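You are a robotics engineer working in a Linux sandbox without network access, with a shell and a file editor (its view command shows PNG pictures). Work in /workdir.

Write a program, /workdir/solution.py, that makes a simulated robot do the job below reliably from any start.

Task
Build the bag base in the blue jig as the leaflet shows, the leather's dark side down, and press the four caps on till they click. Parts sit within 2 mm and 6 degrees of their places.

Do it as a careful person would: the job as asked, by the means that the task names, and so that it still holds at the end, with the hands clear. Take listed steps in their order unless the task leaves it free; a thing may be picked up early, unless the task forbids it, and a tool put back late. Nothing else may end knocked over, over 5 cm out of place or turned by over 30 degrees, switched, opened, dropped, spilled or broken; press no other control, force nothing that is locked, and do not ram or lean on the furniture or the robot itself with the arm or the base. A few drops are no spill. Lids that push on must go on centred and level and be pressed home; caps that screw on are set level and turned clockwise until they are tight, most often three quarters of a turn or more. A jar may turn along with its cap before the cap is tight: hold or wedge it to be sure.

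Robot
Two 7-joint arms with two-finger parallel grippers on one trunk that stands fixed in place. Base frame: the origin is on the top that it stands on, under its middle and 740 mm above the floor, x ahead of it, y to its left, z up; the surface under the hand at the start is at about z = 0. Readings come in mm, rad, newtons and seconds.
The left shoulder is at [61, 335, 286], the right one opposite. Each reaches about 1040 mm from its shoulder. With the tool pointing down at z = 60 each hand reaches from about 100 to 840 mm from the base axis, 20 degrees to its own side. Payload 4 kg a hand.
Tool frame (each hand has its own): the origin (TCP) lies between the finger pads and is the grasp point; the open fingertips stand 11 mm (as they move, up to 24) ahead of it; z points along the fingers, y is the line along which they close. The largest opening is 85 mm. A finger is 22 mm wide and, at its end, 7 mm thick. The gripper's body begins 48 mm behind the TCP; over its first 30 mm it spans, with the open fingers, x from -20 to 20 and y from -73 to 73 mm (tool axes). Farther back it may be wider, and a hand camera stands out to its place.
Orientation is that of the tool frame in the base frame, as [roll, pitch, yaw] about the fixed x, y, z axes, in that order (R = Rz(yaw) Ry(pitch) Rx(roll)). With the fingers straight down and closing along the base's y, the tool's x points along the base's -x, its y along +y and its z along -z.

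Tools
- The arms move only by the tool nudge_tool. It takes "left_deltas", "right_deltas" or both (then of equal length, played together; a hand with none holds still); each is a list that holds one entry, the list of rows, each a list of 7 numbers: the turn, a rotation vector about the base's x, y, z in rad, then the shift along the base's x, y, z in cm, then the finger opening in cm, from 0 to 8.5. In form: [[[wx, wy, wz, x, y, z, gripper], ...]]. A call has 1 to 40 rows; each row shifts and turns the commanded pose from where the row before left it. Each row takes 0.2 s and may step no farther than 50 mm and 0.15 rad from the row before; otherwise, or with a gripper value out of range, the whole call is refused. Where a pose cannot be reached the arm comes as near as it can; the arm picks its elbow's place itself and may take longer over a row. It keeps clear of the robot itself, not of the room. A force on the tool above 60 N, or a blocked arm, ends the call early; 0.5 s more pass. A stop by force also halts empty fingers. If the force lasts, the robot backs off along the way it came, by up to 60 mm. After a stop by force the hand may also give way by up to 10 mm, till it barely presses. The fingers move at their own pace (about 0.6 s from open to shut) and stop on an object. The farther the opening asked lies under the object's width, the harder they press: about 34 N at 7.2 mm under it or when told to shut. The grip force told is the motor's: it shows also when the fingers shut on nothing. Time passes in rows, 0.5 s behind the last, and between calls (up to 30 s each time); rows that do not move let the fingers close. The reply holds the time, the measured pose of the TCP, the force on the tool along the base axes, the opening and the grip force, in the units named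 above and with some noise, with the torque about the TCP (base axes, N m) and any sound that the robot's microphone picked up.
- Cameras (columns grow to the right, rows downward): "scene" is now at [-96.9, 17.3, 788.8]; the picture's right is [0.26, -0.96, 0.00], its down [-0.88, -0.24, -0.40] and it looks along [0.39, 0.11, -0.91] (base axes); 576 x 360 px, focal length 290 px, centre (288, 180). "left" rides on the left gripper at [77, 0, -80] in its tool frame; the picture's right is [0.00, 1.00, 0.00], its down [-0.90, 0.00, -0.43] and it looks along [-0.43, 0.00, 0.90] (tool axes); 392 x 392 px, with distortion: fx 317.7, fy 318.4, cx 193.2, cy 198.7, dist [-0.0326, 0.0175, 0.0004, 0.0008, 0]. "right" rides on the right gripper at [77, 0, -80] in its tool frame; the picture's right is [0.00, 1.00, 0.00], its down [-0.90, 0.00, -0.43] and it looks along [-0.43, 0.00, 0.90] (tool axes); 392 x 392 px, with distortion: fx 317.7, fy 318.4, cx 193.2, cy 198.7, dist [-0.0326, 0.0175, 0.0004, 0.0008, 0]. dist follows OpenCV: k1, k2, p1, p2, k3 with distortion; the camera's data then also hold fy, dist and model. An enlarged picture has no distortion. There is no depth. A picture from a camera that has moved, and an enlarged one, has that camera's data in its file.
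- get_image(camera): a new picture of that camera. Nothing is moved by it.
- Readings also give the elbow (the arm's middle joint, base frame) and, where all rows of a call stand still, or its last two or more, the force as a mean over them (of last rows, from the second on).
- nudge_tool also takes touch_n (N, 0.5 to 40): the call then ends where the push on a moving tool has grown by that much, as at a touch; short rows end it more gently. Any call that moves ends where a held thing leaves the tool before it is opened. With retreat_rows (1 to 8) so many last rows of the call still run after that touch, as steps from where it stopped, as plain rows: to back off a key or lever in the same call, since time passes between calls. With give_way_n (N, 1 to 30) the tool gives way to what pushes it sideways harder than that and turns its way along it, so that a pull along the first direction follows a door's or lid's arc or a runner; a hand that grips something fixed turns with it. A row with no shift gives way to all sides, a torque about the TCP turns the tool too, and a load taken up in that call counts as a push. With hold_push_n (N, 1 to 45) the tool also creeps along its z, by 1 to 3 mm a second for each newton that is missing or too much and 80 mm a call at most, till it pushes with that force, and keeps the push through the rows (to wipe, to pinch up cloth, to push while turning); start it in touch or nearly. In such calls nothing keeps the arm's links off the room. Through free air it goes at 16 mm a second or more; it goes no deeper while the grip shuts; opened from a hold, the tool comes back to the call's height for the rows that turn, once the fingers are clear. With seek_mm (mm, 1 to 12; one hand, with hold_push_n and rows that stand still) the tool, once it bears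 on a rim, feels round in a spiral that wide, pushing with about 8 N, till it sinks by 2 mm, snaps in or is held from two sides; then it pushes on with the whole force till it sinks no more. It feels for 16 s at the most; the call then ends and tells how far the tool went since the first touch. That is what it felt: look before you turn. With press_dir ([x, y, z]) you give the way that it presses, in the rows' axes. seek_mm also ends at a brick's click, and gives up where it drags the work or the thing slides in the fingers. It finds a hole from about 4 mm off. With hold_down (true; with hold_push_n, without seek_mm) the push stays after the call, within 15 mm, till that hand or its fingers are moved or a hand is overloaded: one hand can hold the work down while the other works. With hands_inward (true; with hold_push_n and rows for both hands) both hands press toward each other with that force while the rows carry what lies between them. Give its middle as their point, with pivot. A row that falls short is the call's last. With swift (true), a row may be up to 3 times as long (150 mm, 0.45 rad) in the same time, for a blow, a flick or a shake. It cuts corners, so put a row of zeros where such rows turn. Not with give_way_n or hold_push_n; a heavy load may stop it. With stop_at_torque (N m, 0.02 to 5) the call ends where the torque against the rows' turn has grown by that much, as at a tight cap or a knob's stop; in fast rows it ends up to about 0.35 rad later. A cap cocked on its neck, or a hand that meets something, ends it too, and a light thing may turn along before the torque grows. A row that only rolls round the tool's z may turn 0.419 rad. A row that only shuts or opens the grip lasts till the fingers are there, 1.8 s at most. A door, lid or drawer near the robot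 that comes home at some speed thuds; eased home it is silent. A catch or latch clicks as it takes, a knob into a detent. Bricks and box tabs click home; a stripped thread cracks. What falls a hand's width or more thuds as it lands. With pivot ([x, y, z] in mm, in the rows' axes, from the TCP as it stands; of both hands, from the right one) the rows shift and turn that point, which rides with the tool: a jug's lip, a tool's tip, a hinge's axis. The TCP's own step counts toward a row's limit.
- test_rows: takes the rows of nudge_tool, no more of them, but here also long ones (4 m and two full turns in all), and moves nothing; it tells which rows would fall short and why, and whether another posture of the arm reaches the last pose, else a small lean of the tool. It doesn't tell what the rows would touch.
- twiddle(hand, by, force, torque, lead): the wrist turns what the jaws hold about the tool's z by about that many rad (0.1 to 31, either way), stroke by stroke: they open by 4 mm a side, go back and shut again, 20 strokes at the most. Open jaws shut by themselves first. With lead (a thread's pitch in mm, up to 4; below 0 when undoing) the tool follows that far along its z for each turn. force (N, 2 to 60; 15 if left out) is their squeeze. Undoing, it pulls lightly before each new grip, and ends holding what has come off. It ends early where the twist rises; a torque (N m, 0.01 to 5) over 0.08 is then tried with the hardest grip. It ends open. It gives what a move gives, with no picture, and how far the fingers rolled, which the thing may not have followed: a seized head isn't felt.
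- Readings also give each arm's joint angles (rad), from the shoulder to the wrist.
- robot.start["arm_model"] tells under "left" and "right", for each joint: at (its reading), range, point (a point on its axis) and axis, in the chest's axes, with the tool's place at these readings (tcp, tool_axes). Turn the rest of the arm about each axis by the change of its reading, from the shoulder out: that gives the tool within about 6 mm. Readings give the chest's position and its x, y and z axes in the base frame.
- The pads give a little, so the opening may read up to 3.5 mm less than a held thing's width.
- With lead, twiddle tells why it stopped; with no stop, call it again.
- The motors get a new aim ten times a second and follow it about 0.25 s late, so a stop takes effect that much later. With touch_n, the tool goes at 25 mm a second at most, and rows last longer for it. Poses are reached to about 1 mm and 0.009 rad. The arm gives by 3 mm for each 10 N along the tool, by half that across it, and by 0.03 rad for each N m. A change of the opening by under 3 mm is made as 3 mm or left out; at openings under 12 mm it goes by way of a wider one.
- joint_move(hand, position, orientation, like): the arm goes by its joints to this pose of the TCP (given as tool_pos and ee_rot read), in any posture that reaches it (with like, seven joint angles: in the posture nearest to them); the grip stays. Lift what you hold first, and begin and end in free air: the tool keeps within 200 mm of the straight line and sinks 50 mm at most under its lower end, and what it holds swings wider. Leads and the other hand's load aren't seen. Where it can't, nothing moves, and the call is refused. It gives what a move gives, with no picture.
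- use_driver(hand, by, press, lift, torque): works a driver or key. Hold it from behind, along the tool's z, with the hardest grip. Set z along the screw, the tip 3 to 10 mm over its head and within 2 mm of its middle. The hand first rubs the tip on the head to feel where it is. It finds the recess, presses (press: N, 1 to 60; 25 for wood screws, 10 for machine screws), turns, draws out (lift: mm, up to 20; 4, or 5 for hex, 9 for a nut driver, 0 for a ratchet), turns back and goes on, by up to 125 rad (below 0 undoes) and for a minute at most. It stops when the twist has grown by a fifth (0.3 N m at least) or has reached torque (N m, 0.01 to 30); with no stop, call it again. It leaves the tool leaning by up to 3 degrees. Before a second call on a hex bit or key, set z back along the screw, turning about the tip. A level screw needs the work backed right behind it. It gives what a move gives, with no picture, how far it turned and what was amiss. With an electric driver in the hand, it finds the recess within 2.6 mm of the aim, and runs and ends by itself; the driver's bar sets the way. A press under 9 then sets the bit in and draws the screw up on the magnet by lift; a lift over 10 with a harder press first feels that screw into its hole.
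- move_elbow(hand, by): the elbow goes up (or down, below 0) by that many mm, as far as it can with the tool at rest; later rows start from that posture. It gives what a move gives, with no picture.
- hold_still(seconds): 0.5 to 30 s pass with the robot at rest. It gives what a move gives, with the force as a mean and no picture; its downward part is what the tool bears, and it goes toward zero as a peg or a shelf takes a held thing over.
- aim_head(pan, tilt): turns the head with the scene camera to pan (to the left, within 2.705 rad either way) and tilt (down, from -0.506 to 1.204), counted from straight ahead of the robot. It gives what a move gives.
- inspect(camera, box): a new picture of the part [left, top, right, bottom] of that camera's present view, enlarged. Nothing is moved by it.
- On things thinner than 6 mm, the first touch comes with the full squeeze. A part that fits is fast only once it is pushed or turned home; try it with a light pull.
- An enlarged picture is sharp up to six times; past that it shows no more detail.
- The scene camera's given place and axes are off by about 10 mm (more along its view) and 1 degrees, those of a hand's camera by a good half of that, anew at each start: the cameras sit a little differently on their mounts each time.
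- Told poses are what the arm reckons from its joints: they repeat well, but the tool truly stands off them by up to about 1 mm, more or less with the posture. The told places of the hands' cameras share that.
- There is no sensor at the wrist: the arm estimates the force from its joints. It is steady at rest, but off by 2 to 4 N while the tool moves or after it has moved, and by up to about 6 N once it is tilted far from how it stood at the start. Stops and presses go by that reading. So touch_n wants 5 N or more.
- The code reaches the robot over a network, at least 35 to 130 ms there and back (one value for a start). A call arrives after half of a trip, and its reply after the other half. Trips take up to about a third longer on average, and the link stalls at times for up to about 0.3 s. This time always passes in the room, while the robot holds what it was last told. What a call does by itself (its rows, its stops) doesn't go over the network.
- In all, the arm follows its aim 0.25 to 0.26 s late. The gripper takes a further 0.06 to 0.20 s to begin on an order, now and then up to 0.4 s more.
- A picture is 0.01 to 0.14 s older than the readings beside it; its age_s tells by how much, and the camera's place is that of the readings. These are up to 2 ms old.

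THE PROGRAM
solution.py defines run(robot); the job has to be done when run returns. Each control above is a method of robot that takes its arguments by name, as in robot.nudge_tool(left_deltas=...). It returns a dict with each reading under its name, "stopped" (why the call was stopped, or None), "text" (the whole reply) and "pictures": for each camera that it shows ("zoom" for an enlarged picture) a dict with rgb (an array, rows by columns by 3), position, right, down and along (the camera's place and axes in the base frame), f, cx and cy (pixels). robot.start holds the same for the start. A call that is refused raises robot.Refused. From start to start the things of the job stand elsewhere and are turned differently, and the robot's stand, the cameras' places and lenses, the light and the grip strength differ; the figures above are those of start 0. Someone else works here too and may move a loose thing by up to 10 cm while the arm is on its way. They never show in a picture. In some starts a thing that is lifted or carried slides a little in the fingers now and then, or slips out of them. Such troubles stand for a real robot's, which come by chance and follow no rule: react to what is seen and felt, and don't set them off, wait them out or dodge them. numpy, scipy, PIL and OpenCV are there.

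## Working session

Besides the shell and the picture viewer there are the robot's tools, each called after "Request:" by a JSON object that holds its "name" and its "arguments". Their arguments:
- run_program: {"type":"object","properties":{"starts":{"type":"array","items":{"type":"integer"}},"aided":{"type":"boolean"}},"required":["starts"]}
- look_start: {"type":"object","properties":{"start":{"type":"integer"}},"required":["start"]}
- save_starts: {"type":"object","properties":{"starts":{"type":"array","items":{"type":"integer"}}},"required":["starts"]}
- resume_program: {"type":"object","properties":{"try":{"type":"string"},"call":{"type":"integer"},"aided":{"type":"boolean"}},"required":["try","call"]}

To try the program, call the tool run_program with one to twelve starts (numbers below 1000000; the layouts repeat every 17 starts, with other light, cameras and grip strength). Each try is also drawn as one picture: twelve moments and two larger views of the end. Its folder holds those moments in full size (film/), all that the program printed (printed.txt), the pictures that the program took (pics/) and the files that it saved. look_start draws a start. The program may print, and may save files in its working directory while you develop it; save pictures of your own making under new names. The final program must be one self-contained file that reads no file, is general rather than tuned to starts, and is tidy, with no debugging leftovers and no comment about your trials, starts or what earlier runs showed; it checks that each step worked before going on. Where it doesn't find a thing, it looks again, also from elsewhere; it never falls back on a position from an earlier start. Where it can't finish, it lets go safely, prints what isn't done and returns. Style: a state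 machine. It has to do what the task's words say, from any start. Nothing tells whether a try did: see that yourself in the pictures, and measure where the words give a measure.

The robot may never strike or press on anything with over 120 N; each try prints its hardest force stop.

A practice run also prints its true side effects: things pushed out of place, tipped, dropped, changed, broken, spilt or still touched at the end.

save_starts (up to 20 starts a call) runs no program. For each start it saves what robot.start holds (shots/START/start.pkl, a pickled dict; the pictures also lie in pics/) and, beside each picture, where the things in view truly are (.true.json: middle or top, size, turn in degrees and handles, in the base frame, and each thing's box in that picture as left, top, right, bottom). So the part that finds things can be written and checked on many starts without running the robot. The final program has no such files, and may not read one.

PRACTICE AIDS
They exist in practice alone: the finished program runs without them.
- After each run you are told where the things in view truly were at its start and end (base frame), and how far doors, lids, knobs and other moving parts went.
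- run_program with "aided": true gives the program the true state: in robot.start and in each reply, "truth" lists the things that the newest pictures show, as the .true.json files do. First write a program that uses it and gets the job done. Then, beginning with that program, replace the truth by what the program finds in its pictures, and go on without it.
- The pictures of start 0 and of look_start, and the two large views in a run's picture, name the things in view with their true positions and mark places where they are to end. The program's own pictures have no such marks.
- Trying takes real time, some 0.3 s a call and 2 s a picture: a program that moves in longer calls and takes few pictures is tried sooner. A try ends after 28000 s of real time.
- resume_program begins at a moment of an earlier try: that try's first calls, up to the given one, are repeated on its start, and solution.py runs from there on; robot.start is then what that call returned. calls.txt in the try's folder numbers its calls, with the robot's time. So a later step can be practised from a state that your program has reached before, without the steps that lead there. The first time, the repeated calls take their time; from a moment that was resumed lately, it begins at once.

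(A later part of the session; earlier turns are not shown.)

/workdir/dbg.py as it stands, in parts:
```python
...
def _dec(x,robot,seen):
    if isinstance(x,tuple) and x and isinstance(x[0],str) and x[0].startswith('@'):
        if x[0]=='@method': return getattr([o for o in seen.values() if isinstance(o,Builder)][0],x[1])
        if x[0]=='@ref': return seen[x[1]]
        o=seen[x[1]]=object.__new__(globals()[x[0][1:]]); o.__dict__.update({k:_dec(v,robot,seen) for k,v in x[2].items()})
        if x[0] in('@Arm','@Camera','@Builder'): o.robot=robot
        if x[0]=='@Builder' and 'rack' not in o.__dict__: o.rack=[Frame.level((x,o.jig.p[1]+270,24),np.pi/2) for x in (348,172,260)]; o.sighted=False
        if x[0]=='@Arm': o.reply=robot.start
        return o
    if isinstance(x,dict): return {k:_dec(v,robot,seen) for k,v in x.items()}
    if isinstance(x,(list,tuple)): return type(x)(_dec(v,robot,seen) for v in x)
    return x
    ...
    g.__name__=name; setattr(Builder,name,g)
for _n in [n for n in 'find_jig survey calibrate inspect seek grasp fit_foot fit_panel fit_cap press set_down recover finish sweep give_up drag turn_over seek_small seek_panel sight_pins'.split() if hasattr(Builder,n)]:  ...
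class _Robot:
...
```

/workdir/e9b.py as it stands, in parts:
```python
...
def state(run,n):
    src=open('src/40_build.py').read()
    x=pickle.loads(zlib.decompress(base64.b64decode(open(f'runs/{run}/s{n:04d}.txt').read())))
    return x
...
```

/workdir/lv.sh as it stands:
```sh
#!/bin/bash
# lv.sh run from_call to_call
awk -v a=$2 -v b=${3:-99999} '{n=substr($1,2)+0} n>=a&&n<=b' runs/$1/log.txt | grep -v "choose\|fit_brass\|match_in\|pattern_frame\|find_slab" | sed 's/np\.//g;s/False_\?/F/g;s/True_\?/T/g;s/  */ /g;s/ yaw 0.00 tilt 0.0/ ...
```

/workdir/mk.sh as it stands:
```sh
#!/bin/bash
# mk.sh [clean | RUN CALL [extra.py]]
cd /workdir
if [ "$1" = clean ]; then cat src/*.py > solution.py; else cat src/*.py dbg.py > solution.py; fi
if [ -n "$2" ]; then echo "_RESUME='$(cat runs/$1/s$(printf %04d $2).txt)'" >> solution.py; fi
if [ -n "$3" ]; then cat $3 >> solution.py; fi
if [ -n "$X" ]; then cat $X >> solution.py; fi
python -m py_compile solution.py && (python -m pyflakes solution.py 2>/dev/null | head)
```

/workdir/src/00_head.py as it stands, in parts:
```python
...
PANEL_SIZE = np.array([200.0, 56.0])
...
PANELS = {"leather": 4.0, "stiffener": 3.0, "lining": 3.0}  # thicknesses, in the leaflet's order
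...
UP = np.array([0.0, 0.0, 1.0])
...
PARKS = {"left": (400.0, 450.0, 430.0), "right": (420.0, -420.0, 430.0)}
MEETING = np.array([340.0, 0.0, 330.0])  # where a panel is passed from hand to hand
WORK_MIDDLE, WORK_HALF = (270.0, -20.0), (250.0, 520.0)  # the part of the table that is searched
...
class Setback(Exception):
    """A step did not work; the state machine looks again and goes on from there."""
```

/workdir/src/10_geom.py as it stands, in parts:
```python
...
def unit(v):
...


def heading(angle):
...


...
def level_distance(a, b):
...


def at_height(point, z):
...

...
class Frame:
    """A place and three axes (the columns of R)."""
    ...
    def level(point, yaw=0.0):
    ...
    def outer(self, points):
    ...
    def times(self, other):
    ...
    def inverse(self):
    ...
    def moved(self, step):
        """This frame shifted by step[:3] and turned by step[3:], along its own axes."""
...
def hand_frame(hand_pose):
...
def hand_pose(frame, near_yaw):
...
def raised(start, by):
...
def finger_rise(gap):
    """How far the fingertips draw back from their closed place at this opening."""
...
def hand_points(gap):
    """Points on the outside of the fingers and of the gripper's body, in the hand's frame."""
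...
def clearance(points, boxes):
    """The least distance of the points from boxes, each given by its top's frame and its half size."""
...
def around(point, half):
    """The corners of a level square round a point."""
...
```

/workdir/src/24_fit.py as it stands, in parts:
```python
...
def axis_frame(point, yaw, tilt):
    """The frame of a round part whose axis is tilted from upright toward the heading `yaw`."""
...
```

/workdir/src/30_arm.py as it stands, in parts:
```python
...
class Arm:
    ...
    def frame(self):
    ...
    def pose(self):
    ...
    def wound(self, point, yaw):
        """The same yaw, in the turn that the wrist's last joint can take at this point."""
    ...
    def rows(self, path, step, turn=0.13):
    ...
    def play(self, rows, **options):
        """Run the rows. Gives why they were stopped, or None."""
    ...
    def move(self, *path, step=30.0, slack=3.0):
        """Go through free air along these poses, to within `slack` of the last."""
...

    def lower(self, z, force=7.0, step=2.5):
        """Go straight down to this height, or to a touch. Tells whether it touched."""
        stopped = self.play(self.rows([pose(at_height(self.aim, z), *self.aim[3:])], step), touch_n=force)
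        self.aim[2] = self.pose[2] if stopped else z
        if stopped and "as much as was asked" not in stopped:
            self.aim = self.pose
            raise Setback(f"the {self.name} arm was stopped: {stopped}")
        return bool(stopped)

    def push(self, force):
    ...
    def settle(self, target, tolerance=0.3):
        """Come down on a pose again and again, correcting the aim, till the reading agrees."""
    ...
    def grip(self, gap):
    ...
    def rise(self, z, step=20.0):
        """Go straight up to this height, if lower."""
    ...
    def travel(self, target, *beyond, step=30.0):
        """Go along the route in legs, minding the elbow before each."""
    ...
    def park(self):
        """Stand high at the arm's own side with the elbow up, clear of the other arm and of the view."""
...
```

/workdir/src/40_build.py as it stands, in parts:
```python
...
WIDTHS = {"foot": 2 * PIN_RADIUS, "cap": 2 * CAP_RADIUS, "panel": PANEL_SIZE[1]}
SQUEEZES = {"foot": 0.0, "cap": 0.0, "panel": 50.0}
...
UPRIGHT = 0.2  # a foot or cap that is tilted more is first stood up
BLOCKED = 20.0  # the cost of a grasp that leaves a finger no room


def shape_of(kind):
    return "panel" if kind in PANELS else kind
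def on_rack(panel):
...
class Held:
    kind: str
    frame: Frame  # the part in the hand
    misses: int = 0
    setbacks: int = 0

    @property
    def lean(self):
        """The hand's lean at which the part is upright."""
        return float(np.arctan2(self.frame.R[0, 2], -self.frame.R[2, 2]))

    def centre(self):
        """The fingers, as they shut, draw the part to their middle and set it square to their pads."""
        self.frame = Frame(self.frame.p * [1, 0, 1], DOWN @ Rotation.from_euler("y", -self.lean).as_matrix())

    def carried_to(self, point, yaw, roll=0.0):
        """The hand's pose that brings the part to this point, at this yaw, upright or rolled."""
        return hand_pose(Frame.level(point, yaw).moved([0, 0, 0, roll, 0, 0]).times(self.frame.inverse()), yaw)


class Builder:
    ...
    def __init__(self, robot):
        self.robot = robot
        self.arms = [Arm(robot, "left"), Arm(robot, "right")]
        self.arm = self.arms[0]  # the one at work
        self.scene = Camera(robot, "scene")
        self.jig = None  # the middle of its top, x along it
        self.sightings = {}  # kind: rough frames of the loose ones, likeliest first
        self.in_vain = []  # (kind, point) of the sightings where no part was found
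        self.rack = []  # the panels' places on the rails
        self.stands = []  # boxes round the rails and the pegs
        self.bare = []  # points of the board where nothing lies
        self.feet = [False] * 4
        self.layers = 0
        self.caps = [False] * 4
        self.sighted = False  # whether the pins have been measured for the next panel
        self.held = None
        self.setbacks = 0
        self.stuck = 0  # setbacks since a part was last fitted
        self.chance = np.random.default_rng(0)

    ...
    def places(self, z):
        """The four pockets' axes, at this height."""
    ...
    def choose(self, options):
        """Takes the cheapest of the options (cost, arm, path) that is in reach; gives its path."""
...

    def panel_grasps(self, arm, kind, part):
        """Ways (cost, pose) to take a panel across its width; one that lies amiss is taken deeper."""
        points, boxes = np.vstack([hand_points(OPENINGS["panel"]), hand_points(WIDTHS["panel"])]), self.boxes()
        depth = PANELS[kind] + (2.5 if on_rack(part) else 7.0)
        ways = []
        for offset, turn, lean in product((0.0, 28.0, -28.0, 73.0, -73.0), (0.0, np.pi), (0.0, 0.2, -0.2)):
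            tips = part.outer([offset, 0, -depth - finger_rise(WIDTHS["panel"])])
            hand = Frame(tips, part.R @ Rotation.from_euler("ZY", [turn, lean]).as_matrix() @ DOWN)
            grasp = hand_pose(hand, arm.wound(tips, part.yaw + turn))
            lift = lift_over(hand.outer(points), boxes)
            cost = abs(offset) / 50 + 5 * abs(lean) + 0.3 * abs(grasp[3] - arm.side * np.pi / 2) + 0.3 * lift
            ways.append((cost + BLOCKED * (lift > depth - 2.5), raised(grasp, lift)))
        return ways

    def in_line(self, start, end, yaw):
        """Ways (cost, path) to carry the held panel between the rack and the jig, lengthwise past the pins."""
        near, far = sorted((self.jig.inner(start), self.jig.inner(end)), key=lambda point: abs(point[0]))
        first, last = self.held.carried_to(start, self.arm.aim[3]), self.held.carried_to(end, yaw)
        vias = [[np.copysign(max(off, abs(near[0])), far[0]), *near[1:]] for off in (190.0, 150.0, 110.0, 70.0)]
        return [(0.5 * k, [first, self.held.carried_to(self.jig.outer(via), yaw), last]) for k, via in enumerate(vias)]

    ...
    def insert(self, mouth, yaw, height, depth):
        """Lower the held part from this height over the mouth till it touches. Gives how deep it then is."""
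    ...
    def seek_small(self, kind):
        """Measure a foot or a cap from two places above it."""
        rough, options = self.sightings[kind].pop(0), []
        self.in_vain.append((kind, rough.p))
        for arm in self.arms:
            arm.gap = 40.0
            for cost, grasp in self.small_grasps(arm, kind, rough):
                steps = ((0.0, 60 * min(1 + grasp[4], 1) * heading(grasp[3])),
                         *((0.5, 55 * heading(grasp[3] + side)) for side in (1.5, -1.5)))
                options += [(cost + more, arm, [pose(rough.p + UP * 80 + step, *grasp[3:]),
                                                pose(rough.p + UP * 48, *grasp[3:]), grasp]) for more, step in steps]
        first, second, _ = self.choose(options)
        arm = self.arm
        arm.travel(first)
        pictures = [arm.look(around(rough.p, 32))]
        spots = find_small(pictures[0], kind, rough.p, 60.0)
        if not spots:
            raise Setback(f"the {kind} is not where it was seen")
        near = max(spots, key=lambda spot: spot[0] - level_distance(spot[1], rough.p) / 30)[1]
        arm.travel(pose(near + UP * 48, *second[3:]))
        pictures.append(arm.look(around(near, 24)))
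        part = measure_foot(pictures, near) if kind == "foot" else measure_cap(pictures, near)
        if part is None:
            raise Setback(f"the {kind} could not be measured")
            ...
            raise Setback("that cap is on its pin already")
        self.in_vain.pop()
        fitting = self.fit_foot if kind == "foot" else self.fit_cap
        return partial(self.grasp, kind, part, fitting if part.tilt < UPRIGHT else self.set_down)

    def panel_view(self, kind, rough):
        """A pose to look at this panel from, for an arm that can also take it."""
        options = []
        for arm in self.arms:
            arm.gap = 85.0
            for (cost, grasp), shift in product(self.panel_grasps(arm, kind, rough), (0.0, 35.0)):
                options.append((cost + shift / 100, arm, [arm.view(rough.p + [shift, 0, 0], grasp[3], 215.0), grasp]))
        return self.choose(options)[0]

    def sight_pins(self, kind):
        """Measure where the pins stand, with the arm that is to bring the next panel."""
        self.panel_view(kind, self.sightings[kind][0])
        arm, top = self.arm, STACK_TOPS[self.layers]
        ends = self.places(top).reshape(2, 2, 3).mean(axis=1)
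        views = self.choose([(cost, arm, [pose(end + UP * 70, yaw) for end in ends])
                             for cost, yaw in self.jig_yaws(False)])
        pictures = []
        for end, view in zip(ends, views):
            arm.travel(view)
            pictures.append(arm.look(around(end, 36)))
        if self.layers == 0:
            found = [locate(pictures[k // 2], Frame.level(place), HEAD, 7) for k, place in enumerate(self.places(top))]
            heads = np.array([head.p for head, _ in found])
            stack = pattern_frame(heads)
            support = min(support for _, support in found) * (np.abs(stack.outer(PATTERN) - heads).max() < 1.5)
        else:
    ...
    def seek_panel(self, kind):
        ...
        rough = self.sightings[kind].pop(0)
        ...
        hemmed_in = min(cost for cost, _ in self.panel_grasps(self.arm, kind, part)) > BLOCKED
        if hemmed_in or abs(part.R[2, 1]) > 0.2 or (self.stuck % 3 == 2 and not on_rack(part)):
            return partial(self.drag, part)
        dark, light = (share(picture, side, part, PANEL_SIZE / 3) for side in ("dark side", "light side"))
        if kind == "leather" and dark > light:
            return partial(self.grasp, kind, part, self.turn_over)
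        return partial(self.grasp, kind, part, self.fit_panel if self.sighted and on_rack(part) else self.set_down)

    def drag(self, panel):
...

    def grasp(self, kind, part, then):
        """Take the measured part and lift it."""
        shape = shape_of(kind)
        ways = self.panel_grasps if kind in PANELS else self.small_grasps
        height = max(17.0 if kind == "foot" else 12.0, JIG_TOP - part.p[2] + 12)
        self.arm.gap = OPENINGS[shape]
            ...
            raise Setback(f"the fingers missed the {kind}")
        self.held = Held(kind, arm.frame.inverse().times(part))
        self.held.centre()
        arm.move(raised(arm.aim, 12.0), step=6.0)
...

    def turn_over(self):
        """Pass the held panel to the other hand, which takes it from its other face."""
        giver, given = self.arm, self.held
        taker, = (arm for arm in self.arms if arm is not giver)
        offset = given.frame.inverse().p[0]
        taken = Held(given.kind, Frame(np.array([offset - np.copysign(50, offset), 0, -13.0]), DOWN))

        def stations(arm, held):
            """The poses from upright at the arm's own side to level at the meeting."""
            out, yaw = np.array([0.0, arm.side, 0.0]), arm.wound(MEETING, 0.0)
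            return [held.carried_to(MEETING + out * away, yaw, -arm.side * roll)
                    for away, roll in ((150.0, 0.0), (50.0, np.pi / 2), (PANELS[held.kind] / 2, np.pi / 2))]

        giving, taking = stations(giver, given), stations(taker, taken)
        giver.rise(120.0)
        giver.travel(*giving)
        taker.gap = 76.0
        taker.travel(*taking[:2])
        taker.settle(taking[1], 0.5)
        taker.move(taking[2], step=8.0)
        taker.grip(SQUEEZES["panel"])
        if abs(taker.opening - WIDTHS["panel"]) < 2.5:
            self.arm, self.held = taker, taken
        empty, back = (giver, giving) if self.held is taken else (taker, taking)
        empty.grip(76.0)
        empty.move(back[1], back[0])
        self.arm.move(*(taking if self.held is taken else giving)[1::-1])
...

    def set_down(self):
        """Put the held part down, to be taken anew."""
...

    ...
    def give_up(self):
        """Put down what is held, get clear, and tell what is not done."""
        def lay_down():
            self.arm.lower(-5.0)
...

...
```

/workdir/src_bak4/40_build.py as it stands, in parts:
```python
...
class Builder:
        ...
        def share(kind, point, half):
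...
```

```bash
cd /workdir && rm -rf src_bak5 && cp -r src src_bak5 && python - <<'EOF'
import re
def sub(f,a,b,n=1):
    s=open(f).read(); assert s.count(a)==n,(f,a,s.count(a)); open(f,'w').write(s.replace(a,b))
B='src/40_build.py'; A='src/30_arm.py'; H='src/00_head.py'
sub(H,'MEETING = np.array([340.0, 0.0, 330.0])  # where a panel is passed from hand to hand',
 'MEETING = np.array([380.0, 0.0, 260.0])  # where a panel is passed from hand to hand')
sub(B,'''BLOCKED = 20.0  # the cost of a grasp that leaves a finger no room
''','''BLOCKED = 20.0  # the cost of a grasp that leaves a finger no room
PASSING_LEAN = np.pi / 4  # of both hands, to the panel that passes between them
PASSING_OFFSET = -76.0  # where along it the giving hand holds it
''')
sub(B,'''    def carried_to(self, point, yaw, roll=0.0):
        """The hand's pose that brings the part to this point, at this yaw, upright or rolled."""
        return hand_pose(Frame.level(point, yaw).moved([0, 0, 0, roll, 0, 0]).times(self.frame.inverse()), yaw)''',
'''    def carried_to(self, point, yaw, pitch=0.0):
        """The hand's pose that brings the part to this point, at this yaw, upright or pitched."""
        return hand_pose(axis_frame(point, yaw, pitch).times(self.frame.inverse()), yaw)''')
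sub(B,'''        self.held = None
        self.setbacks = 0
''','''        self.held = None
        self.balked = None  # the part's frame, where the last grasp did not work
        self.setbacks = 0
''')
sub(B,'''    def panel_grasps(self, arm, kind, part):
        """Ways (cost, pose) to take a panel across its width; one that lies amiss is taken deeper."""
''','''    def panel_grasps(self, arm, kind, part, offsets=(0.0, 28.0, -28.0, 73.0, -73.0), leans=(0.0, 0.2, -0.2)):
        """Ways (cost, pose) to take a panel across its width; one that lies amiss is taken deeper."""
''')
sub(B,'''        for offset, turn, lean in product((0.0, 28.0, -28.0, 73.0, -73.0), (0.0, np.pi), (0.0, 0.2, -0.2)):
            tips = part.outer([offset, 0, -depth - finger_rise(WIDTHS["panel"])])
''','''        for offset, turn, lean in product(offsets, (0.0, np.pi), leans):
            tips = part.outer([offset * np.cos(turn), 0, 5 * abs(lean) - depth - finger_rise(WIDTHS["panel"])])
''')
sub(B,'''    def in_line(self, start, end, yaw):''','''    def passing_grasps(self, arm, kind, part):
        """The way to take a panel that is to be turned over: by its far end, leaning toward the jig."""
        return [(cost, grasp) for cost, grasp in self.panel_grasps(arm, kind, part, [PASSING_OFFSET], [PASSING_LEAN])
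                if heading(grasp[3]) @ (self.jig.p - part.p) > 0]

    def in_line(self, start, end, yaw):''')
sub(B,'''    @property
    def part(self):''','''    def balked_at(self, part):
        return self.balked is not None and level_distance(part.p, self.balked.p) < 8

    @property
    def part(self):''')
sub(B,'''        self.in_vain.pop()
        fitting = self.fit_foot if kind == "foot" else self.fit_cap
        return partial(self.grasp, kind, part, fitting if part.tilt < UPRIGHT else self.set_down)
''','''        self.in_vain.pop()
        if self.balked_at(part) and all(level_distance(part.p, place) > 6 for place in self.places(0.0)):
            return partial(self.shove, kind, part)
        fitting = self.fit_foot if kind == "foot" else self.fit_cap
        return partial(self.grasp, kind, part, self.small_grasps, fitting if part.tilt < UPRIGHT else self.set_down)

    def shove(self, kind, part):
        """With the edge of the closed fingertips, push a foot or a cap clear of what hems it in."""
        middle, points, boxes = part.outer([0, 0, -4.0]), hand_points(0.0), self.boxes()
        options = []
        for arm, angle, turn in product(self.arms, np.arange(12) * np.pi / 6, (0.0, np.pi)):
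            way = heading(angle)
            start, end = (pose(middle + step * way - UP, arm.wound(middle, angle + turn)) for step in (-28.0, 2.0))
            rooms = [clearance(hand_frame(raised(hand, 3)).outer(points), boxes) for hand in (start, end)]
            rooms.append(clearance(around(middle + 25 * way, 8), boxes))
            cost = sum(max(0.0, 6 - room) for room in rooms) + level_distance(middle + 25 * way, WORK_MIDDLE) / 25
            options.append((cost, arm, [raised(start, 35), start, end]))
        above, start, end = self.choose(options)
        arm, self.balked = self.arm, None
        arm.gap = 0.0
        arm.travel(above)
        if arm.lower(start[2]):
            arm.move(raised(arm.aim, 1.5))
        arm.feel(pose(at_height(end, arm.aim[2]), end[3]), 7.0, 1.2)
        arm.move(pose(at_height(start, arm.aim[2]), start[3]), above, step=10.0)
        self.sightings[kind].insert(0, Frame.level(middle + 15 * unit(end - start)[:3]))
        self.stuck += 1
        return self.seek
''')
sub(B,'''        if hemmed_in or abs(part.R[2, 1]) > 0.2 or (self.stuck % 3 == 2 and not on_rack(part)):
            return partial(self.drag, part)
        dark, light = (share(picture, side, part, PANEL_SIZE / 3) for side in ("dark side", "light side"))
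        if kind == "leather" and dark > light:
            return partial(self.grasp, kind, part, self.turn_over)
        return partial(self.grasp, kind, part, self.fit_panel if self.sighted and on_rack(part) else self.set_down)
''','''        if hemmed_in or abs(part.R[2, 1]) > 0.2 or (self.balked_at(part) and not on_rack(part)):
            return partial(self.drag, part)
        if not (self.sighted and on_rack(part)):
            return partial(self.grasp, kind, part, self.panel_grasps, self.set_down)
        dark, light = (share(picture, side, part, PANEL_SIZE / 3) for side in ("dark side", "light side"))
        if kind == "leather" and dark > light:
            return partial(self.grasp, kind, part, self.passing_grasps, self.turn_over)
        return partial(self.grasp, kind, part, self.panel_grasps, self.fit_panel)
''')
sub(B,'''        arm = self.arm
        arm.gap = 0.0
        arm.travel(above)
        if arm.lower(spot[2] - 25):''','''        arm, self.balked = self.arm, None
        arm.gap = 0.0
        arm.travel(above)
        if arm.lower(spot[2] - 25):''')
sub(B,'''    def grasp(self, kind, part, then):
        """Take the measured part and lift it."""
        shape = shape_of(kind)
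        ways = self.panel_grasps if kind in PANELS else self.small_grasps
''','''    def grasp(self, kind, part, ways, then):
        """Take the measured part in one of these ways, and lift it."""
        shape, self.balked = shape_of(kind), part
''')
sub(B,'''        self.held = Held(kind, arm.frame.inverse().times(part))
''','''        self.held, self.balked = Held(kind, arm.frame.inverse().times(part)), None
''')
s=open(B).read()
i=s.index('    def turn_over(self):'); j=s.index('    def set_down(self):')
s=s[:i]+'''    def turn_over(self):
        """Hold the panel on end and pass it to the other hand, which takes it from its other face."""
        giver, given = self.arm, self.held
        taker, = (arm for arm in self.arms if arm is not giver)
        taken = Held(given.kind, given.frame.moved([PASSING_OFFSET, 0, 0, 0, 0, 0]))
        ways = {arm: [held.carried_to(MEETING + [0, arm.side * away, 0], arm.wound(MEETING, -arm.side * np.pi / 2), pitch)
                      for away, pitch in ((130.0, -PASSING_LEAN), (50.0, -np.pi / 2), (PANELS[held.kind] / 2, -np.pi / 2))]
                for arm, held in ((giver, given), (taker, taken))}
        giver.rise(MEETING[2] - 50)
        giver.travel(*ways[giver])
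        try:
            taker.gap = 76.0
            taker.travel(*ways[taker][:2])
            taker.settle(ways[taker][1], 0.5)
            taker.move(ways[taker][2], step=8.0)
            taker.grip(SQUEEZES["panel"])
            if abs(taker.opening - WIDTHS["panel"]) < 2.5:
                self.arm, self.held = taker, taken
        finally:
            empty = giver if self.held is taken else taker
            empty.grip(76.0)
            for arm in (empty, self.arm):
                arm.move(*ways[arm][1::-1])
        return self.set_down

'''+s[j:]
i=s.index('        def lay_down():'); j=s.index('        for arm in self.arms:\n            with suppress(Setback, self.robot.Refused):\n                arm.park()')
s=s[:i]+'''        for step in (self.set_down, partial(self.arm.lower, -5.0), partial(self.let_go, 85.0)):
            if self.held:
                with suppress(Setback, self.robot.Refused):
                    step()
'''+s[j:]
open(B,'w').write(s)
sub(A,'''    def lower(self, z, force=7.0, step=2.5):
        """Go straight down to this height, or to a touch. Tells whether it touched."""
        stopped = self.play(self.rows([pose(at_height(self.aim, z), *self.aim[3:])], step), touch_n=force)
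        self.aim[2] = self.pose[2] if stopped else z
        if stopped and "as much as was asked" not in stopped:
            self.aim = self.pose
            raise Setback(f"the {self.name} arm was stopped: {stopped}")
        return bool(stopped)
''','''    def feel(self, target, force, step):
        """Go slowly to this pose, or to a touch on the way. Tells whether it touched."""
        stopped = self.play(self.rows([target], step), touch_n=force)
        self.aim = np.where(target != self.aim, self.pose, self.aim) if stopped else target.copy()
        if stopped and "as much as was asked" not in stopped:
            self.aim = self.pose
            raise Setback(f"the {self.name} arm was stopped: {stopped}")
        return bool(stopped)

    def lower(self, z, force=7.0, step=2.5):
        """Go straight down to this height, or to a touch. Tells whether it touched."""
        return self.feel(pose(at_height(self.aim, z), *self.aim[3:]), force, step)
''')
sub('dbg.py',"drag turn_over","drag shove turn_over")
sub('dbg.py',"        if x[0]=='@Arm': o.reply","        if x[0]=='@Builder': o.__dict__.setdefault('balked',None)\n        if x[0]=='@Arm': o.reply")
EOF
ls runs/031_start9/s06*.txt runs/030_start0/s03*.txt; ./mk.sh 031_start9 615
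```

```text
runs/030_start0/s0305.txt
runs/030_start0/s0306.txt
runs/030_start0/s0329.txt
runs/030_start0/s0335.txt
runs/030_start0/s0344.txt
runs/030_start0/s0350.txt
runs/030_start0/s0357.txt
runs/030_start0/s0367.txt
runs/030_start0/s0368.txt
runs/031_start9/s0610.txt
runs/031_start9/s0615.txt
runs/031_start9/s0625.txt
runs/031_start9/s0630.txt
runs/031_start9/s0633.txt
runs/031_start9/s0647.txt
runs/031_start9/s0652.txt
runs/031_start9/s0662.txt
runs/031_start9/s0668.txt
runs/031_start9/s0671.txt
runs/031_start9/s0685.txt
runs/031_start9/s0690.txt
```

Request:
{"name": "resume_program", "arguments": {"try": "031_start9", "call": 615, "aided": true}}

```text
start 9: the program ran to its end; ended at 1011 s after 163 calls; force stops 0; side effects: none; picture: runs/032_start9/film.png
truly, at the start (base frame, mm): brown leather panel middle [348.0, 223.0, 23.0], turned -90.0 degrees; grey stiffener panel middle [172.0, 223.0, 23.0], turned -90.0 degrees; red lining panel middle [260.0, 223.0, 23.0], turned -90.0 degrees; brass bag foot middle [112.0, -189.0, 7.0], turned -89.0 degrees; brass bag foot middle [204.0, -377.0, 21.0], turned -49.0 degrees; brass bag foot middle [112.0, -157.0, 7.0], turned 90.0 degrees; silver rivet cap middle [290.0, -287.0, 19.0], turned -90.0 degrees; silver rivet cap middle [290.0, -337.0, 19.0], turned -90.0 degrees; silver rivet cap middle [290.0, -387.0, 19.0], turned -90.0 degrees; bag base leaflet middle [552.0, 246.0, 133.0], turned -83.0 degrees; thread spool middle [635.0, -407.0, 32.0], turned -90.0 degrees; thread spool middle [650.0, -487.0, 32.0], turned -90.0 degrees; thread spool middle [640.0, -567.0, 32.0], turned -90.0 degrees; bag base board middle [260.0, -47.0, 11.0], turned -90.0 degrees; blue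 base jig middle [220.0, -47.0, 19.0], turned -90.0 degrees
truly, at the end (base frame, mm): brown leather panel middle [220.0, -47.0, 34.0], turned -90.0 degrees; grey stiffener panel middle [220.0, -47.0, 37.0], turned -90.0 degrees; red lining panel middle [220.0, -47.0, 40.0], turned -90.0 degrees; silver rivet cap middle [236.0, 28.0, 47.0], turned -64.0 degrees; silver rivet cap middle [206.0, 28.0, 47.0], turned -61.0 degrees; silver rivet cap middle [235.0, -122.0, 47.0], turned -61.0 degrees; silver rivet cap middle [205.0, -122.0, 47.0], turned -130.0 degrees; bag base leaflet middle [552.0, 246.0, 133.0], turned -83.0 degrees
Setback: the fingers met something beside the cap
The bag base is built, and its four caps are pressed home.
```

```bash
cd /workdir && W=200 ./lv.sh 032_start9 615 760 | grep -v "locate"; ./mk.sh 030_start0 335
```

```text
[617] == seek_small right 777.8 4 3 2 
[624] truth leather(221,-47,34 y-90 t0) stiffener(220,-47,37 y-90 t0) lining(220,-47,40 y-90 t0) foot(205,-122,35 y-160 t0) foot(206,28,35 y131 t0) foot(235,-122,35 y62 t0) cap(206,28,47 y-61 t0) cap(
[627] measure_cap -> F([ 289.5 -248.22 19.16] yaw 14.36 tilt 64.5)
[627] == grasp right 789.9 4 3 2 
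[630] settle 1 [ 286.12 -248.79 33.08 -2.97 0. 0. ] [-0.21 -0.03 0.12 -0.61 -3. -3.59]
[631] lower 12.24 T [ 285.74 -248.22 15. -2.97 -0. -0. ] [-1.5, -1.1, 0.9] 23.6
[631] !! Setback the fingers met something beside the cap
[631] == recover right 805.4 4 3 2 
[633] grip (33.6,) 33.7 0.0
[634] == survey right 809.9 4 3 2 
[644] truth cap(236,27,47 y-64 t0)
[648] {'leather': [], 'stiffener': [], 'lining': [], 'foot': [], 'cap': [[294.0, -252.0], [303.0, -345.0], [393.0, -288.0], [138.0, -276.0], [395.0, -400.0], [135.0, -241.0]]} 156
[648] == inspect right 822.0 4 3 2 
[653] == seek right 834.4 4 3 2 
[653] == seek_small right 834.4 4 3 2 
[663] measure_cap -> F([ 289.78 -248.5 18.65] yaw 14.46 tilt 64.5)
[663] == shove right 846.4 4 3 2 
[666] lower 15.93 F [ 272.59 -224.65 15.5 -1.04 0. 0. ] [-0.7, -0.1, 0.0] 0.0
[668] == seek right 866.0 4 3 2 
[668] == seek_small right 866.0 4 3 2 
[672] truth cap(297,-265,16 y-77 t85)
[675] measure_cap -> F([ 300.2 -263.18 17.21] yaw 33.61 tilt 83.4)
[675] == grasp right 871.8 4 3 2 
[681] settle 4 [ 296.78 -264.77 34.39 -2.31 0. 0. ] [-0.11 0.11 -0.09 -0.42 -6. 3.59]
[682] lower 11.16 F [ 296.87 -264.86 11. -2.31 -0.01 0. ] [-0.7, -0.4, 0.7] 24.0
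[683] grip (0.0,) 15.6 39.8
[684] == set_down right 889.8 4 3 2 F([ 3.52 0. -6.23] yaw 180.00 tilt 97.4)
[692] lower -3.55 T [340.39 -2.83 18.78 -4.72 1.05 -0. ] [-3.3, 1.9, -0.1] 15.6
[694] grip (28.0,) 28.4 0.0
[698] == seek right 911.9 4 3 2 
[698] == seek_small right 911.9 4 3 2 
[702] truth cap(343,6,13 y109 t0)
[705] measure_cap -> F([343.04 5.81 16.6 ])
[705] == grasp right 920.1 4 3 2 
[712] settle 5 [343.04 5.81 34.4 -2.09 0. 0. ] [ 0.49 -0.27 0. -0.2 2. 0.59]
[713] lower 11.80 F [342.81 5.59 11.4 -2.09 0. 0. ] [-0.9, -1.0, 0.1] 24.5
[714] grip (0.0,) 14.8 40.1
[715] == fit_cap right 934.2 4 3 2 F([ 0.47 -0. -5.1 ] yaw 180.00 tilt 180.0)
[720] truth cap(281,-120,71 y-130 t0)
[723] truth cap(206,-121,61 y-130 t0)
[723] best_supported -> (F([ 205.39 -121.49 64.92] yaw 0.26 tilt 0.1), 0.91)
[726] settle 3 [ 205.24 -121.79 51.89 0. 0. 0. ] [ 0.03 -0.1 -0.19 2.39 -3. 0.41]
[727] lower 38.56 T [ 205.35 -121.59 45.9 0. -0. 0. ] [-0.2, -2.1, 0.8] 14.8
[727] insert [ 204.77 -121.79 47. ] 2.99 [ 0.47 0. -5.71] part [ 204.86 -121.59 51.61]
[728] HEARD heard: snap ["right joints allow a turn about the tool's z of", 'heard', 'stopped in row 11 (right hand)']
[728] lower 25.90 T [ 205.47 -121.39 44.7 0. -0. 0. ] [-1.4, -0.6, 1.7] 14.8
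[730] grip (24.0,) 23.6 0.1
[731] == inspect right 954.8 4 3 3 
[735] truth cap(205,-122,47 y-130 t0)
[735] == seek right 957.9 4 3 3 
[735] == seek_small right 957.9 4 3 3 
[744] measure_cap -> F([ 289.75 -337.38 22.11])
[744] == grasp right 967.3 4 3 3 
[748] settle 2 [ 289.75 -337.38 36. -0.52 0.2 0. ] [-0.25 0.36 -0.45 -3.99 -5. 1.59]
[749] lower 17.53 F [ 289.7 -337.03 17.15 -0.53 0.2 0. ] [-0.1, -1.5, 1.4] 23.6
[750] grip (0.0,) 14.8 40.2
[751] == fit_cap right 977.2 4 3 3 F([ 0.42 0. -3.85] yaw 180.00 tilt 168.8)
[756] truth cap(289,-120,72 y-60 t1)
[760] truth cap(236,-122,63 y-60 t1)
[760] best_supported -> (F([ 236.48 -122.04 66.04] yaw 0.38 tilt 0.0), 0.89)
```

Request:
{"name": "resume_program", "arguments": {"try": "030_start0", "call": 83, "aided": true}}

```text
start 0: the program ran to its end; ended at 642 s after 471 calls; force stops 0; side effects: none; picture: runs/033_start0/film.png
truly, at the start (base frame, mm): brown leather panel middle [348.0, 323.0, 23.0], turned -90.0 degrees; grey stiffener panel middle [172.0, 323.0, 23.0], turned -90.0 degrees; red lining panel middle [260.0, 323.0, 23.0], turned -90.0 degrees; thread spool middle [635.0, -307.0, 32.0], turned -90.0 degrees; thread spool middle [650.0, -387.0, 32.0], turned -90.0 degrees; bag base leaflet middle [524.0, 367.0, 133.0], turned -83.0 degrees; bag base board middle [260.0, 53.0, 11.0], turned -90.0 degrees; thread spool middle [640.0, -467.0, 32.0], turned -90.0 degrees; blue base jig middle [220.0, 53.0, 19.0], turned -90.0 degrees
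truly, at the end (base frame, mm): brown leather panel middle [220.0, 52.0, 34.0], turned -90.0 degrees; grey stiffener panel middle [220.0, 52.0, 37.0], turned -90.0 degrees; red lining panel middle [220.0, 52.0, 40.0], turned -90.0 degrees; silver rivet cap middle [234.0, 128.0, 47.0], turned -90.0 degrees; silver rivet cap middle [205.0, 128.0, 47.0], turned -90.0 degrees; silver rivet cap middle [235.0, -22.0, 47.0], turned -64.0 degrees; silver rivet cap middle [205.0, -22.0, 47.0], turned -65.0 degrees; bag base leaflet middle [524.0, 367.0, 133.0], turned -83.0 degrees
Setback: the pins are not where they were seen
The bag base is built, and its four caps are pressed home.
```

```bash
cd /workdir && head -3 runs/030_start0/calls.txt | cut -c1-150; W=200 ./lv.sh 033_start0 335 470 | grep -v "locate"; awk '{print $1,$2,$3,$4,$5,$6,$7,"|",$8,$9,$10,"|",$11,$12,$13}' runs/033_start0/elbow.txt | head -70
```

```text
1 1.2 s nudge_tool
2 4.6 s joint_move
3 5.6 s nudge_tool
[337] == sight_pins left 99.7 4 0 0 
[346] truth leather(348,323,23 y-90 t0) stiffener(172,323,23 y-90 t0) lining(260,323,23 y-90 t0) jig(220,53,19 y-90 t0)
[350] !! Setback the pins are not where they were seen
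[350] == recover left 110.7 4 0 0 
[352] grip (85.0,) 85.2 0.0
[352] == survey left 113.1 4 0 0 
[361] truth foot(155,-166,21 y146 t0)
[362] truth foot(91,-68,12 y127 t0) foot(160,-112,21 y-142 t0)
[364] truth foot(338,-241,21 y-145 t0) cap(290,-187,19 y-90 t0) cap(290,-237,19 y-90 t0) cap(290,-287,19 y-90 t0)
[365] truth cap(290,-137,19 y-90 t0)
[366] {'leather': [[350.0, 328.0]], 'stiffener': [[170.0, 322.0]], 'lining': [[260.0, 326.0]], 'foot': [[343.0, -241.0], [158.0, -167.0], [162.0, -113.0], [91.0, -69.0]], 'cap': [[294.0, -187.0], [293
[366] == inspect left 121.1 4 0 0 
[371] == seek left 133.2 0 0 0 
[371] == seek_small left 133.2 0 0 0 
[381] measure_foot -> F([ 337.99 -241.58 18. ])
[381] == grasp left 145.0 0 0 0 
[385] settle 2 [ 337.99 -241.58 43. 0. 0. 0. ] [ 0.13 0.07 0.2 -1.59 -5. 3.59]
[386] lower 22.00 F [ 337.92 -241.41 21.7 -0. -0. 0. ] [-0.7, 0.3, 0.9] 14.3
[387] grip (0.0,) 4.0 29.4
[388] == fit_foot left 154.2 0 0 0 F([-0.15 -0. 3.6 ] yaw 180.00 tilt 179.7)
[397] settle 2 [205.1 127.62 46.6 0. -0.01 0. ] [-0.28 -0.03 1.3 -0.8 0. -0.59]
[398] lower 30.80 T [205. 128.19 35.5 0. -0. -0. ] [-0.6, 0.2, -1.5] 4.0
[398] insert [205.27 127.62 28. ] 5.10 [-0.15 -0. 3.6 ] part [205.16 128.18 31.9 ]
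[400] grip (14.0,) 13.9 0.0
[401] == inspect left 170.2 1 0 0 
[405] truth foot(205,129,35 y-145 t0)
[405] == seek left 173.6 1 0 0 
[405] == seek_small left 173.6 1 0 0 
[413] measure_foot -> F([ 154.77 -166.58 18. ])
[413] == grasp left 181.2 1 0 0 
[416] settle 1 [ 154.77 -166.58 43. 0. 0. 0. ] [-0.07 0.36 -0.5 0.41 -4. -0.59]
[417] lower 21.00 F [ 154.6 -165.86 20.7 0. -0. 0. ] [0.0, 0.4, 0.1] 13.6
[418] grip (0.0,) 4.0 29.6
[419] == fit_foot left 189.4 1 0 0 F([-0.06 -0. 2.6 ] yaw 180.00 tilt 179.8)
[428] settle 2 [235.27 127.71 45.6 0. -0. 0. ] [ 0.12 -0.07 -0.3 2.39 0. 1.59]
[429] lower 28.20 T [234.9 128.14 34.5 0. -0. 0. ] [-1.5, 0.0, -0.4] 4.0
[429] insert [235.34 127.71 28. ] 5.10 [-0.06 -0. 2.6 ] part [234.96 128.14 31.9 ]
[431] grip (14.0,) 13.9 0.0
[432] == inspect left 205.5 2 0 0 
[436] truth foot(235,128,35 y145 t0)
[436] == seek left 208.6 2 0 0 
[436] == seek_small left 208.6 2 0 0 
[444] measure_foot -> F([ 159.83 -112.2 18. ])
[444] == grasp left 216.1 2 0 0 
[449] settle 3 [ 159.83 -112.2 43. 0. 0. 0. ] [ 0.22 0.16 -0. 3.59 2. -1.59]
[450] lower 21.24 F [ 160.05 -111.94 21.2 0. 0. -0. ] [-0.8, 0.5, -0.1] 13.9
[451] grip (0.0,) 4.0 30.0
[452] == fit_foot left 226.3 2 0 0 F([ 0.21 -0. 3.1 ] yaw 180.00 tilt 179.9)
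[463] settle 5 [205.43 -22.43 46.1 0. 0. 0. ] [-0.13 -0.31 0.7 -1.61 2. -1.59]
[464] lower 29.02 T [205.3 -22.44 35.2 0. 0. -0. ] [-0.4, 0.3, 0.9] 4.0
[464] insert [205.21 -22.43 28. ] 4.90 [ 0.21 -0. 3.1 ] part [205.08 -22.44 32.1 ]
[466] grip (14.0,) 13.9 0.1
[467] == inspect left 243.6 3 0 0 
336 159.1 243.0 685.1 120.9 -351.0 701.9 | 162.4 54.7 124.3 | 420.2 -419.6 453.9
337 159.1 243.0 685.1 120.9 -351.0 701.9 | 162.4 54.7 124.3 | 420.2 -419.6 453.9
343 102.9 281.1 701.2 120.9 -351.0 701.9 | 153.4 126.3 122.0 | 420.2 -419.6 453.9
344 128.0 275.1 697.0 120.9 -351.0 701.9 | 219.8 128.0 125.1 | 420.1 -419.6 454.0
345 126.8 274.9 698.1 120.9 -351.0 701.9 | 219.4 127.8 125.2 | 420.2 -419.6 453.9
347 141.0 236.1 687.9 120.9 -351.0 701.9 | 219.7 67.6 125.8 | 420.1 -419.7 454.0
348 157.0 179.1 667.0 120.9 -351.0 701.9 | 219.3 -22.8 126.0 | 420.1 -419.7 453.9
349 156.9 180.0 666.9 120.9 -351.0 701.9 | 219.5 -22.5 126.3 | 420.1 -419.7 453.9
351 156.9 180.0 666.9 120.9 -351.0 701.9 | 219.5 -22.5 126.2 | 420.1 -419.7 453.9
352 156.9 180.0 666.9 120.9 -351.0 701.9 | 219.5 -22.5 126.2 | 420.1 -419.7 454.0
354 112.1 291.1 701.9 120.9 -351.0 701.9 | 267.4 92.0 204.2 | 420.1 -419.6 454.0
355 58.2 338.0 707.1 120.9 -351.0 701.9 | 302.7 185.7 270.3 | 420.2 -419.6 453.9
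356 38.9 342.1 706.1 120.9 -351.0 701.9 | 351.4 317.8 361.8 | 420.2 -419.6 454.0
357 112.0 332.7 702.6 120.9 -351.0 701.9 | 398.8 450.0 453.9 | 420.1 -419.6 454.0
358 106.9 351.0 703.1 120.9 -351.0 701.9 | 400.0 450.4 454.1 | 420.2 -419.6 453.9
359 106.9 351.0 703.1 120.9 -351.0 701.9 | 400.0 450.2 454.1 | 420.2 -419.6 454.0
367 110.1 321.9 703.9 120.9 -351.0 701.9 | 279.7 119.9 224.1 | 420.1 -419.7 454.0
369 229.9 273.2 667.1 120.9 -351.0 701.9 | 229.1 57.4 127.6 | 420.1 -419.6 454.0
370 229.0 272.9 666.9 120.9 -351.0 701.9 | 229.4 57.4 127.9 | 420.2 -419.6 453.9
373 132.2 223.0 686.0 120.9 -351.0 701.9 | 229.4 57.3 127.9 | 420.2 -419.6 453.9
374 171.1 152.0 651.1 120.9 -351.0 701.9 | 287.8 -41.8 123.9 | 420.1 -419.7 454.0
375 206.9 87.1 596.2 120.9 -351.0 701.9 | 345.7 -141.2 120.5 | 420.1 -419.7 454.0
376 249.1 23.1 503.1 120.9 -351.0 701.9 | 403.7 -239.7 116.5 | 420.1 -419.7 454.0
377 247.8 23.1 504.1 120.9 -351.0 701.9 | 403.4 -239.4 116.7 | 420.2 -419.7 453.9
379 210.9 17.1 524.0 120.9 -351.0 701.9 | 338.1 -240.1 85.1 | 420.1 -419.7 453.9
380 211.1 16.9 522.9 120.9 -351.0 701.9 | 338.3 -240.2 85.0 | 420.1 -419.7 454.0
383 214.0 13.0 516.0 120.9 -351.0 701.9 | 338.5 -240.3 66.0 | 420.2 -419.6 453.9
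384 214.1 13.1 515.0 120.9 -351.0 701.9 | 338.1 -240.7 66.0 | 420.2 -419.6 454.0
385 212.1 10.9 514.9 120.9 -351.0 701.9 | 338.0 -241.6 67.2 | 420.2 -419.6 453.9
386 214.9 6.1 504.9 120.9 -351.0 701.9 | 337.8 -241.5 45.7 | 420.2 -419.6 454.0
387 214.9 6.1 504.9 120.9 -351.0 701.9 | 337.7 -241.4 45.6 | 420.2 -419.6 454.0
388 214.8 9.2 510.1 120.9 -351.0 701.9 | 337.9 -241.7 57.7 | 420.2 -419.6 453.9
390 195.9 86.2 600.1 120.9 -351.0 701.9 | 319.3 -126.0 93.6 | 420.2 -419.6 453.9
391 185.0 152.0 646.1 120.9 -351.0 701.9 | 300.3 -11.9 93.5 | 420.2 -419.6 453.9
392 170.1 233.9 679.9 120.9 -351.0 701.9 | 276.4 131.8 93.0 | 420.1 -419.6 453.9
393 170.9 233.0 680.1 120.9 -351.0 701.9 | 276.5 131.3 92.8 | 420.2 -419.6 453.9
395 149.1 213.8 680.0 120.9 -351.0 701.9 | 204.6 128.8 73.3 | 420.1 -419.6 453.9
396 153.1 210.0 678.1 120.9 -351.0 701.9 | 204.9 128.5 69.4 | 420.1 -419.6 454.0
397 151.0 212.0 679.0 120.9 -351.0 701.9 | 204.7 127.6 71.9 | 420.2 -419.6 453.9
398 161.0 199.1 673.2 120.9 -351.0 701.9 | 204.9 128.2 59.5 | 420.2 -419.6 454.0
399 161.1 198.1 673.1 120.9 -351.0 701.9 | 204.9 128.2 59.5 | 420.2 -419.6 454.0
400 160.9 198.0 671.9 120.9 -351.0 701.9 | 204.8 128.2 59.4 | 420.2 -419.6 454.0
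401 134.1 237.8 690.1 120.9 -351.0 701.9 | 204.7 128.2 94.0 | 420.2 -419.6 453.9
403 136.1 225.0 686.0 120.9 -351.0 701.9 | 228.9 55.7 127.7 | 420.1 -419.7 453.9
404 136.1 225.0 686.0 120.9 -351.0 701.9 | 229.0 56.1 127.8 | 420.1 -419.7 454.0
407 145.0 150.1 657.0 120.9 -351.0 701.9 | 223.2 -54.4 122.3 | 420.2 -419.7 453.9
408 148.0 78.0 611.1 120.9 -351.0 701.9 | 217.8 -166.4 116.8 | 420.1 -419.7 454.0
409 148.1 79.0 612.1 120.9 -351.0 701.9 | 217.5 -166.2 117.5 | 420.1 -419.7 454.0
411 119.8 65.1 606.9 120.9 -351.0 701.9 | 154.1 -165.5 85.5 | 420.1 -419.7 453.9
412 119.8 65.1 606.9 120.9 -351.0 701.9 | 154.3 -165.5 85.7 | 420.1 -419.6 454.0
415 119.9 55.0 598.0 120.9 -351.0 701.9 | 154.6 -165.2 66.7 | 420.2 -419.6 453.9
416 121.0 53.8 598.0 120.9 -351.0 701.9 | 154.6 -166.2 66.5 | 420.2 -419.6 453.9
417 124.1 43.0 587.2 120.9 -351.0 701.9 | 154.5 -165.9 44.7 | 420.2 -419.6 454.0
418 124.1 43.0 587.2 120.9 -351.0 701.9 | 154.6 -165.8 44.6 | 420.2 -419.6 454.0
419 123.0 50.1 593.1 120.9 -351.0 701.9 | 154.4 -165.8 56.6 | 420.2 -419.6 453.9
421 152.1 101.0 627.0 120.9 -351.0 701.9 | 218.6 -111.7 94.0 | 420.2 -419.6 454.0
422 170.0 163.0 656.0 120.9 -351.0 701.9 | 258.0 -3.6 93.9 | 420.1 -419.6 454.0
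423 189.1 239.1 675.9 120.9 -351.0 701.9 | 306.4 131.8 94.2 | 420.2 -419.6 454.0
424 189.1 239.1 675.9 120.9 -351.0 701.9 | 306.2 131.5 94.1 | 420.2 -419.6 453.9
426 170.8 219.9 676.1 120.9 -351.0 701.9 | 234.1 129.2 72.1 | 420.1 -419.6 453.9
427 173.0 216.9 674.8 120.9 -351.0 701.9 | 234.7 128.3 70.0 | 420.1 -419.6 454.0
428 174.0 216.2 674.0 120.9 -351.0 701.9 | 235.3 127.6 69.3 | 420.2 -419.6 453.9
429 182.9 204.9 668.0 120.9 -351.0 701.9 | 234.8 128.1 58.5 | 420.2 -419.6 453.9
430 182.9 204.9 668.0 120.9 -351.0 701.9 | 234.9 128.1 58.5 | 420.2 -419.6 454.0
431 182.9 204.9 668.0 120.9 -351.0 701.9 | 234.8 128.1 58.5 | 420.2 -419.6 453.9
432 154.9 242.1 686.0 120.9 -351.0 701.9 | 234.4 128.2 94.4 | 420.2 -419.6 453.9
434 142.9 227.9 685.9 120.9 -351.0 701.9 | 227.8 55.6 128.3 | 420.2 -419.7 453.9
435 143.0 229.0 685.9 120.9 -351.0 701.9 | 228.1 55.8 128.4 | 420.1 -419.7 454.0
438 153.1 171.1 664.0 120.9 -351.0 701.9 | 224.5 -28.2 122.8 | 420.2 -419.7 453.9
439 162.0 116.1 633.9 120.9 -351.0 701.9 | 221.2 -112.6 117.5 | 420.1 -419.7 453.9
```

Request:
{"name": "resume_program", "arguments": {"try": "030_start0", "call": 335, "aided": true}}

```text
start 0: the program ran to its end; ended at 889 s after 394 calls; force stops 0; side effects: none; picture: runs/034_start0/film.png
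truly, at the start (base frame, mm): brown leather panel middle [348.0, 323.0, 23.0], turned -90.0 degrees; grey stiffener panel middle [172.0, 323.0, 23.0], turned -90.0 degrees; red lining panel middle [260.0, 323.0, 23.0], turned -90.0 degrees; thread spool middle [635.0, -307.0, 32.0], turned -90.0 degrees; thread spool middle [650.0, -387.0, 32.0], turned -90.0 degrees; bag base leaflet middle [524.0, 367.0, 133.0], turned -83.0 degrees; bag base board middle [260.0, 53.0, 11.0], turned -90.0 degrees; thread spool middle [640.0, -467.0, 32.0], turned -90.0 degrees; blue base jig middle [220.0, 53.0, 19.0], turned -90.0 degrees
truly, at the end (base frame, mm): brown leather panel middle [221.0, 52.0, 34.0], turned -90.0 degrees; grey stiffener panel middle [221.0, 52.0, 37.0], turned -90.0 degrees; red lining panel middle [221.0, 52.0, 40.0], turned -90.0 degrees; brass bag foot middle [236.0, 127.0, 35.0], turned 145.0 degrees; brass bag foot middle [206.0, 128.0, 35.0], turned -144.0 degrees; silver rivet cap middle [236.0, 127.0, 47.0], turned -90.0 degrees; silver rivet cap middle [206.0, 128.0, 47.0], turned -90.0 degrees; silver rivet cap middle [236.0, -23.0, 47.0], turned -64.0 degrees; silver rivet cap middle [205.0, -22.0, 47.0], turned -64.0 degrees; bag base leaflet middle [524.0, 367.0, 133.0], turned -83.0 degrees
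The bag base is built, and its four caps are pressed home.
```

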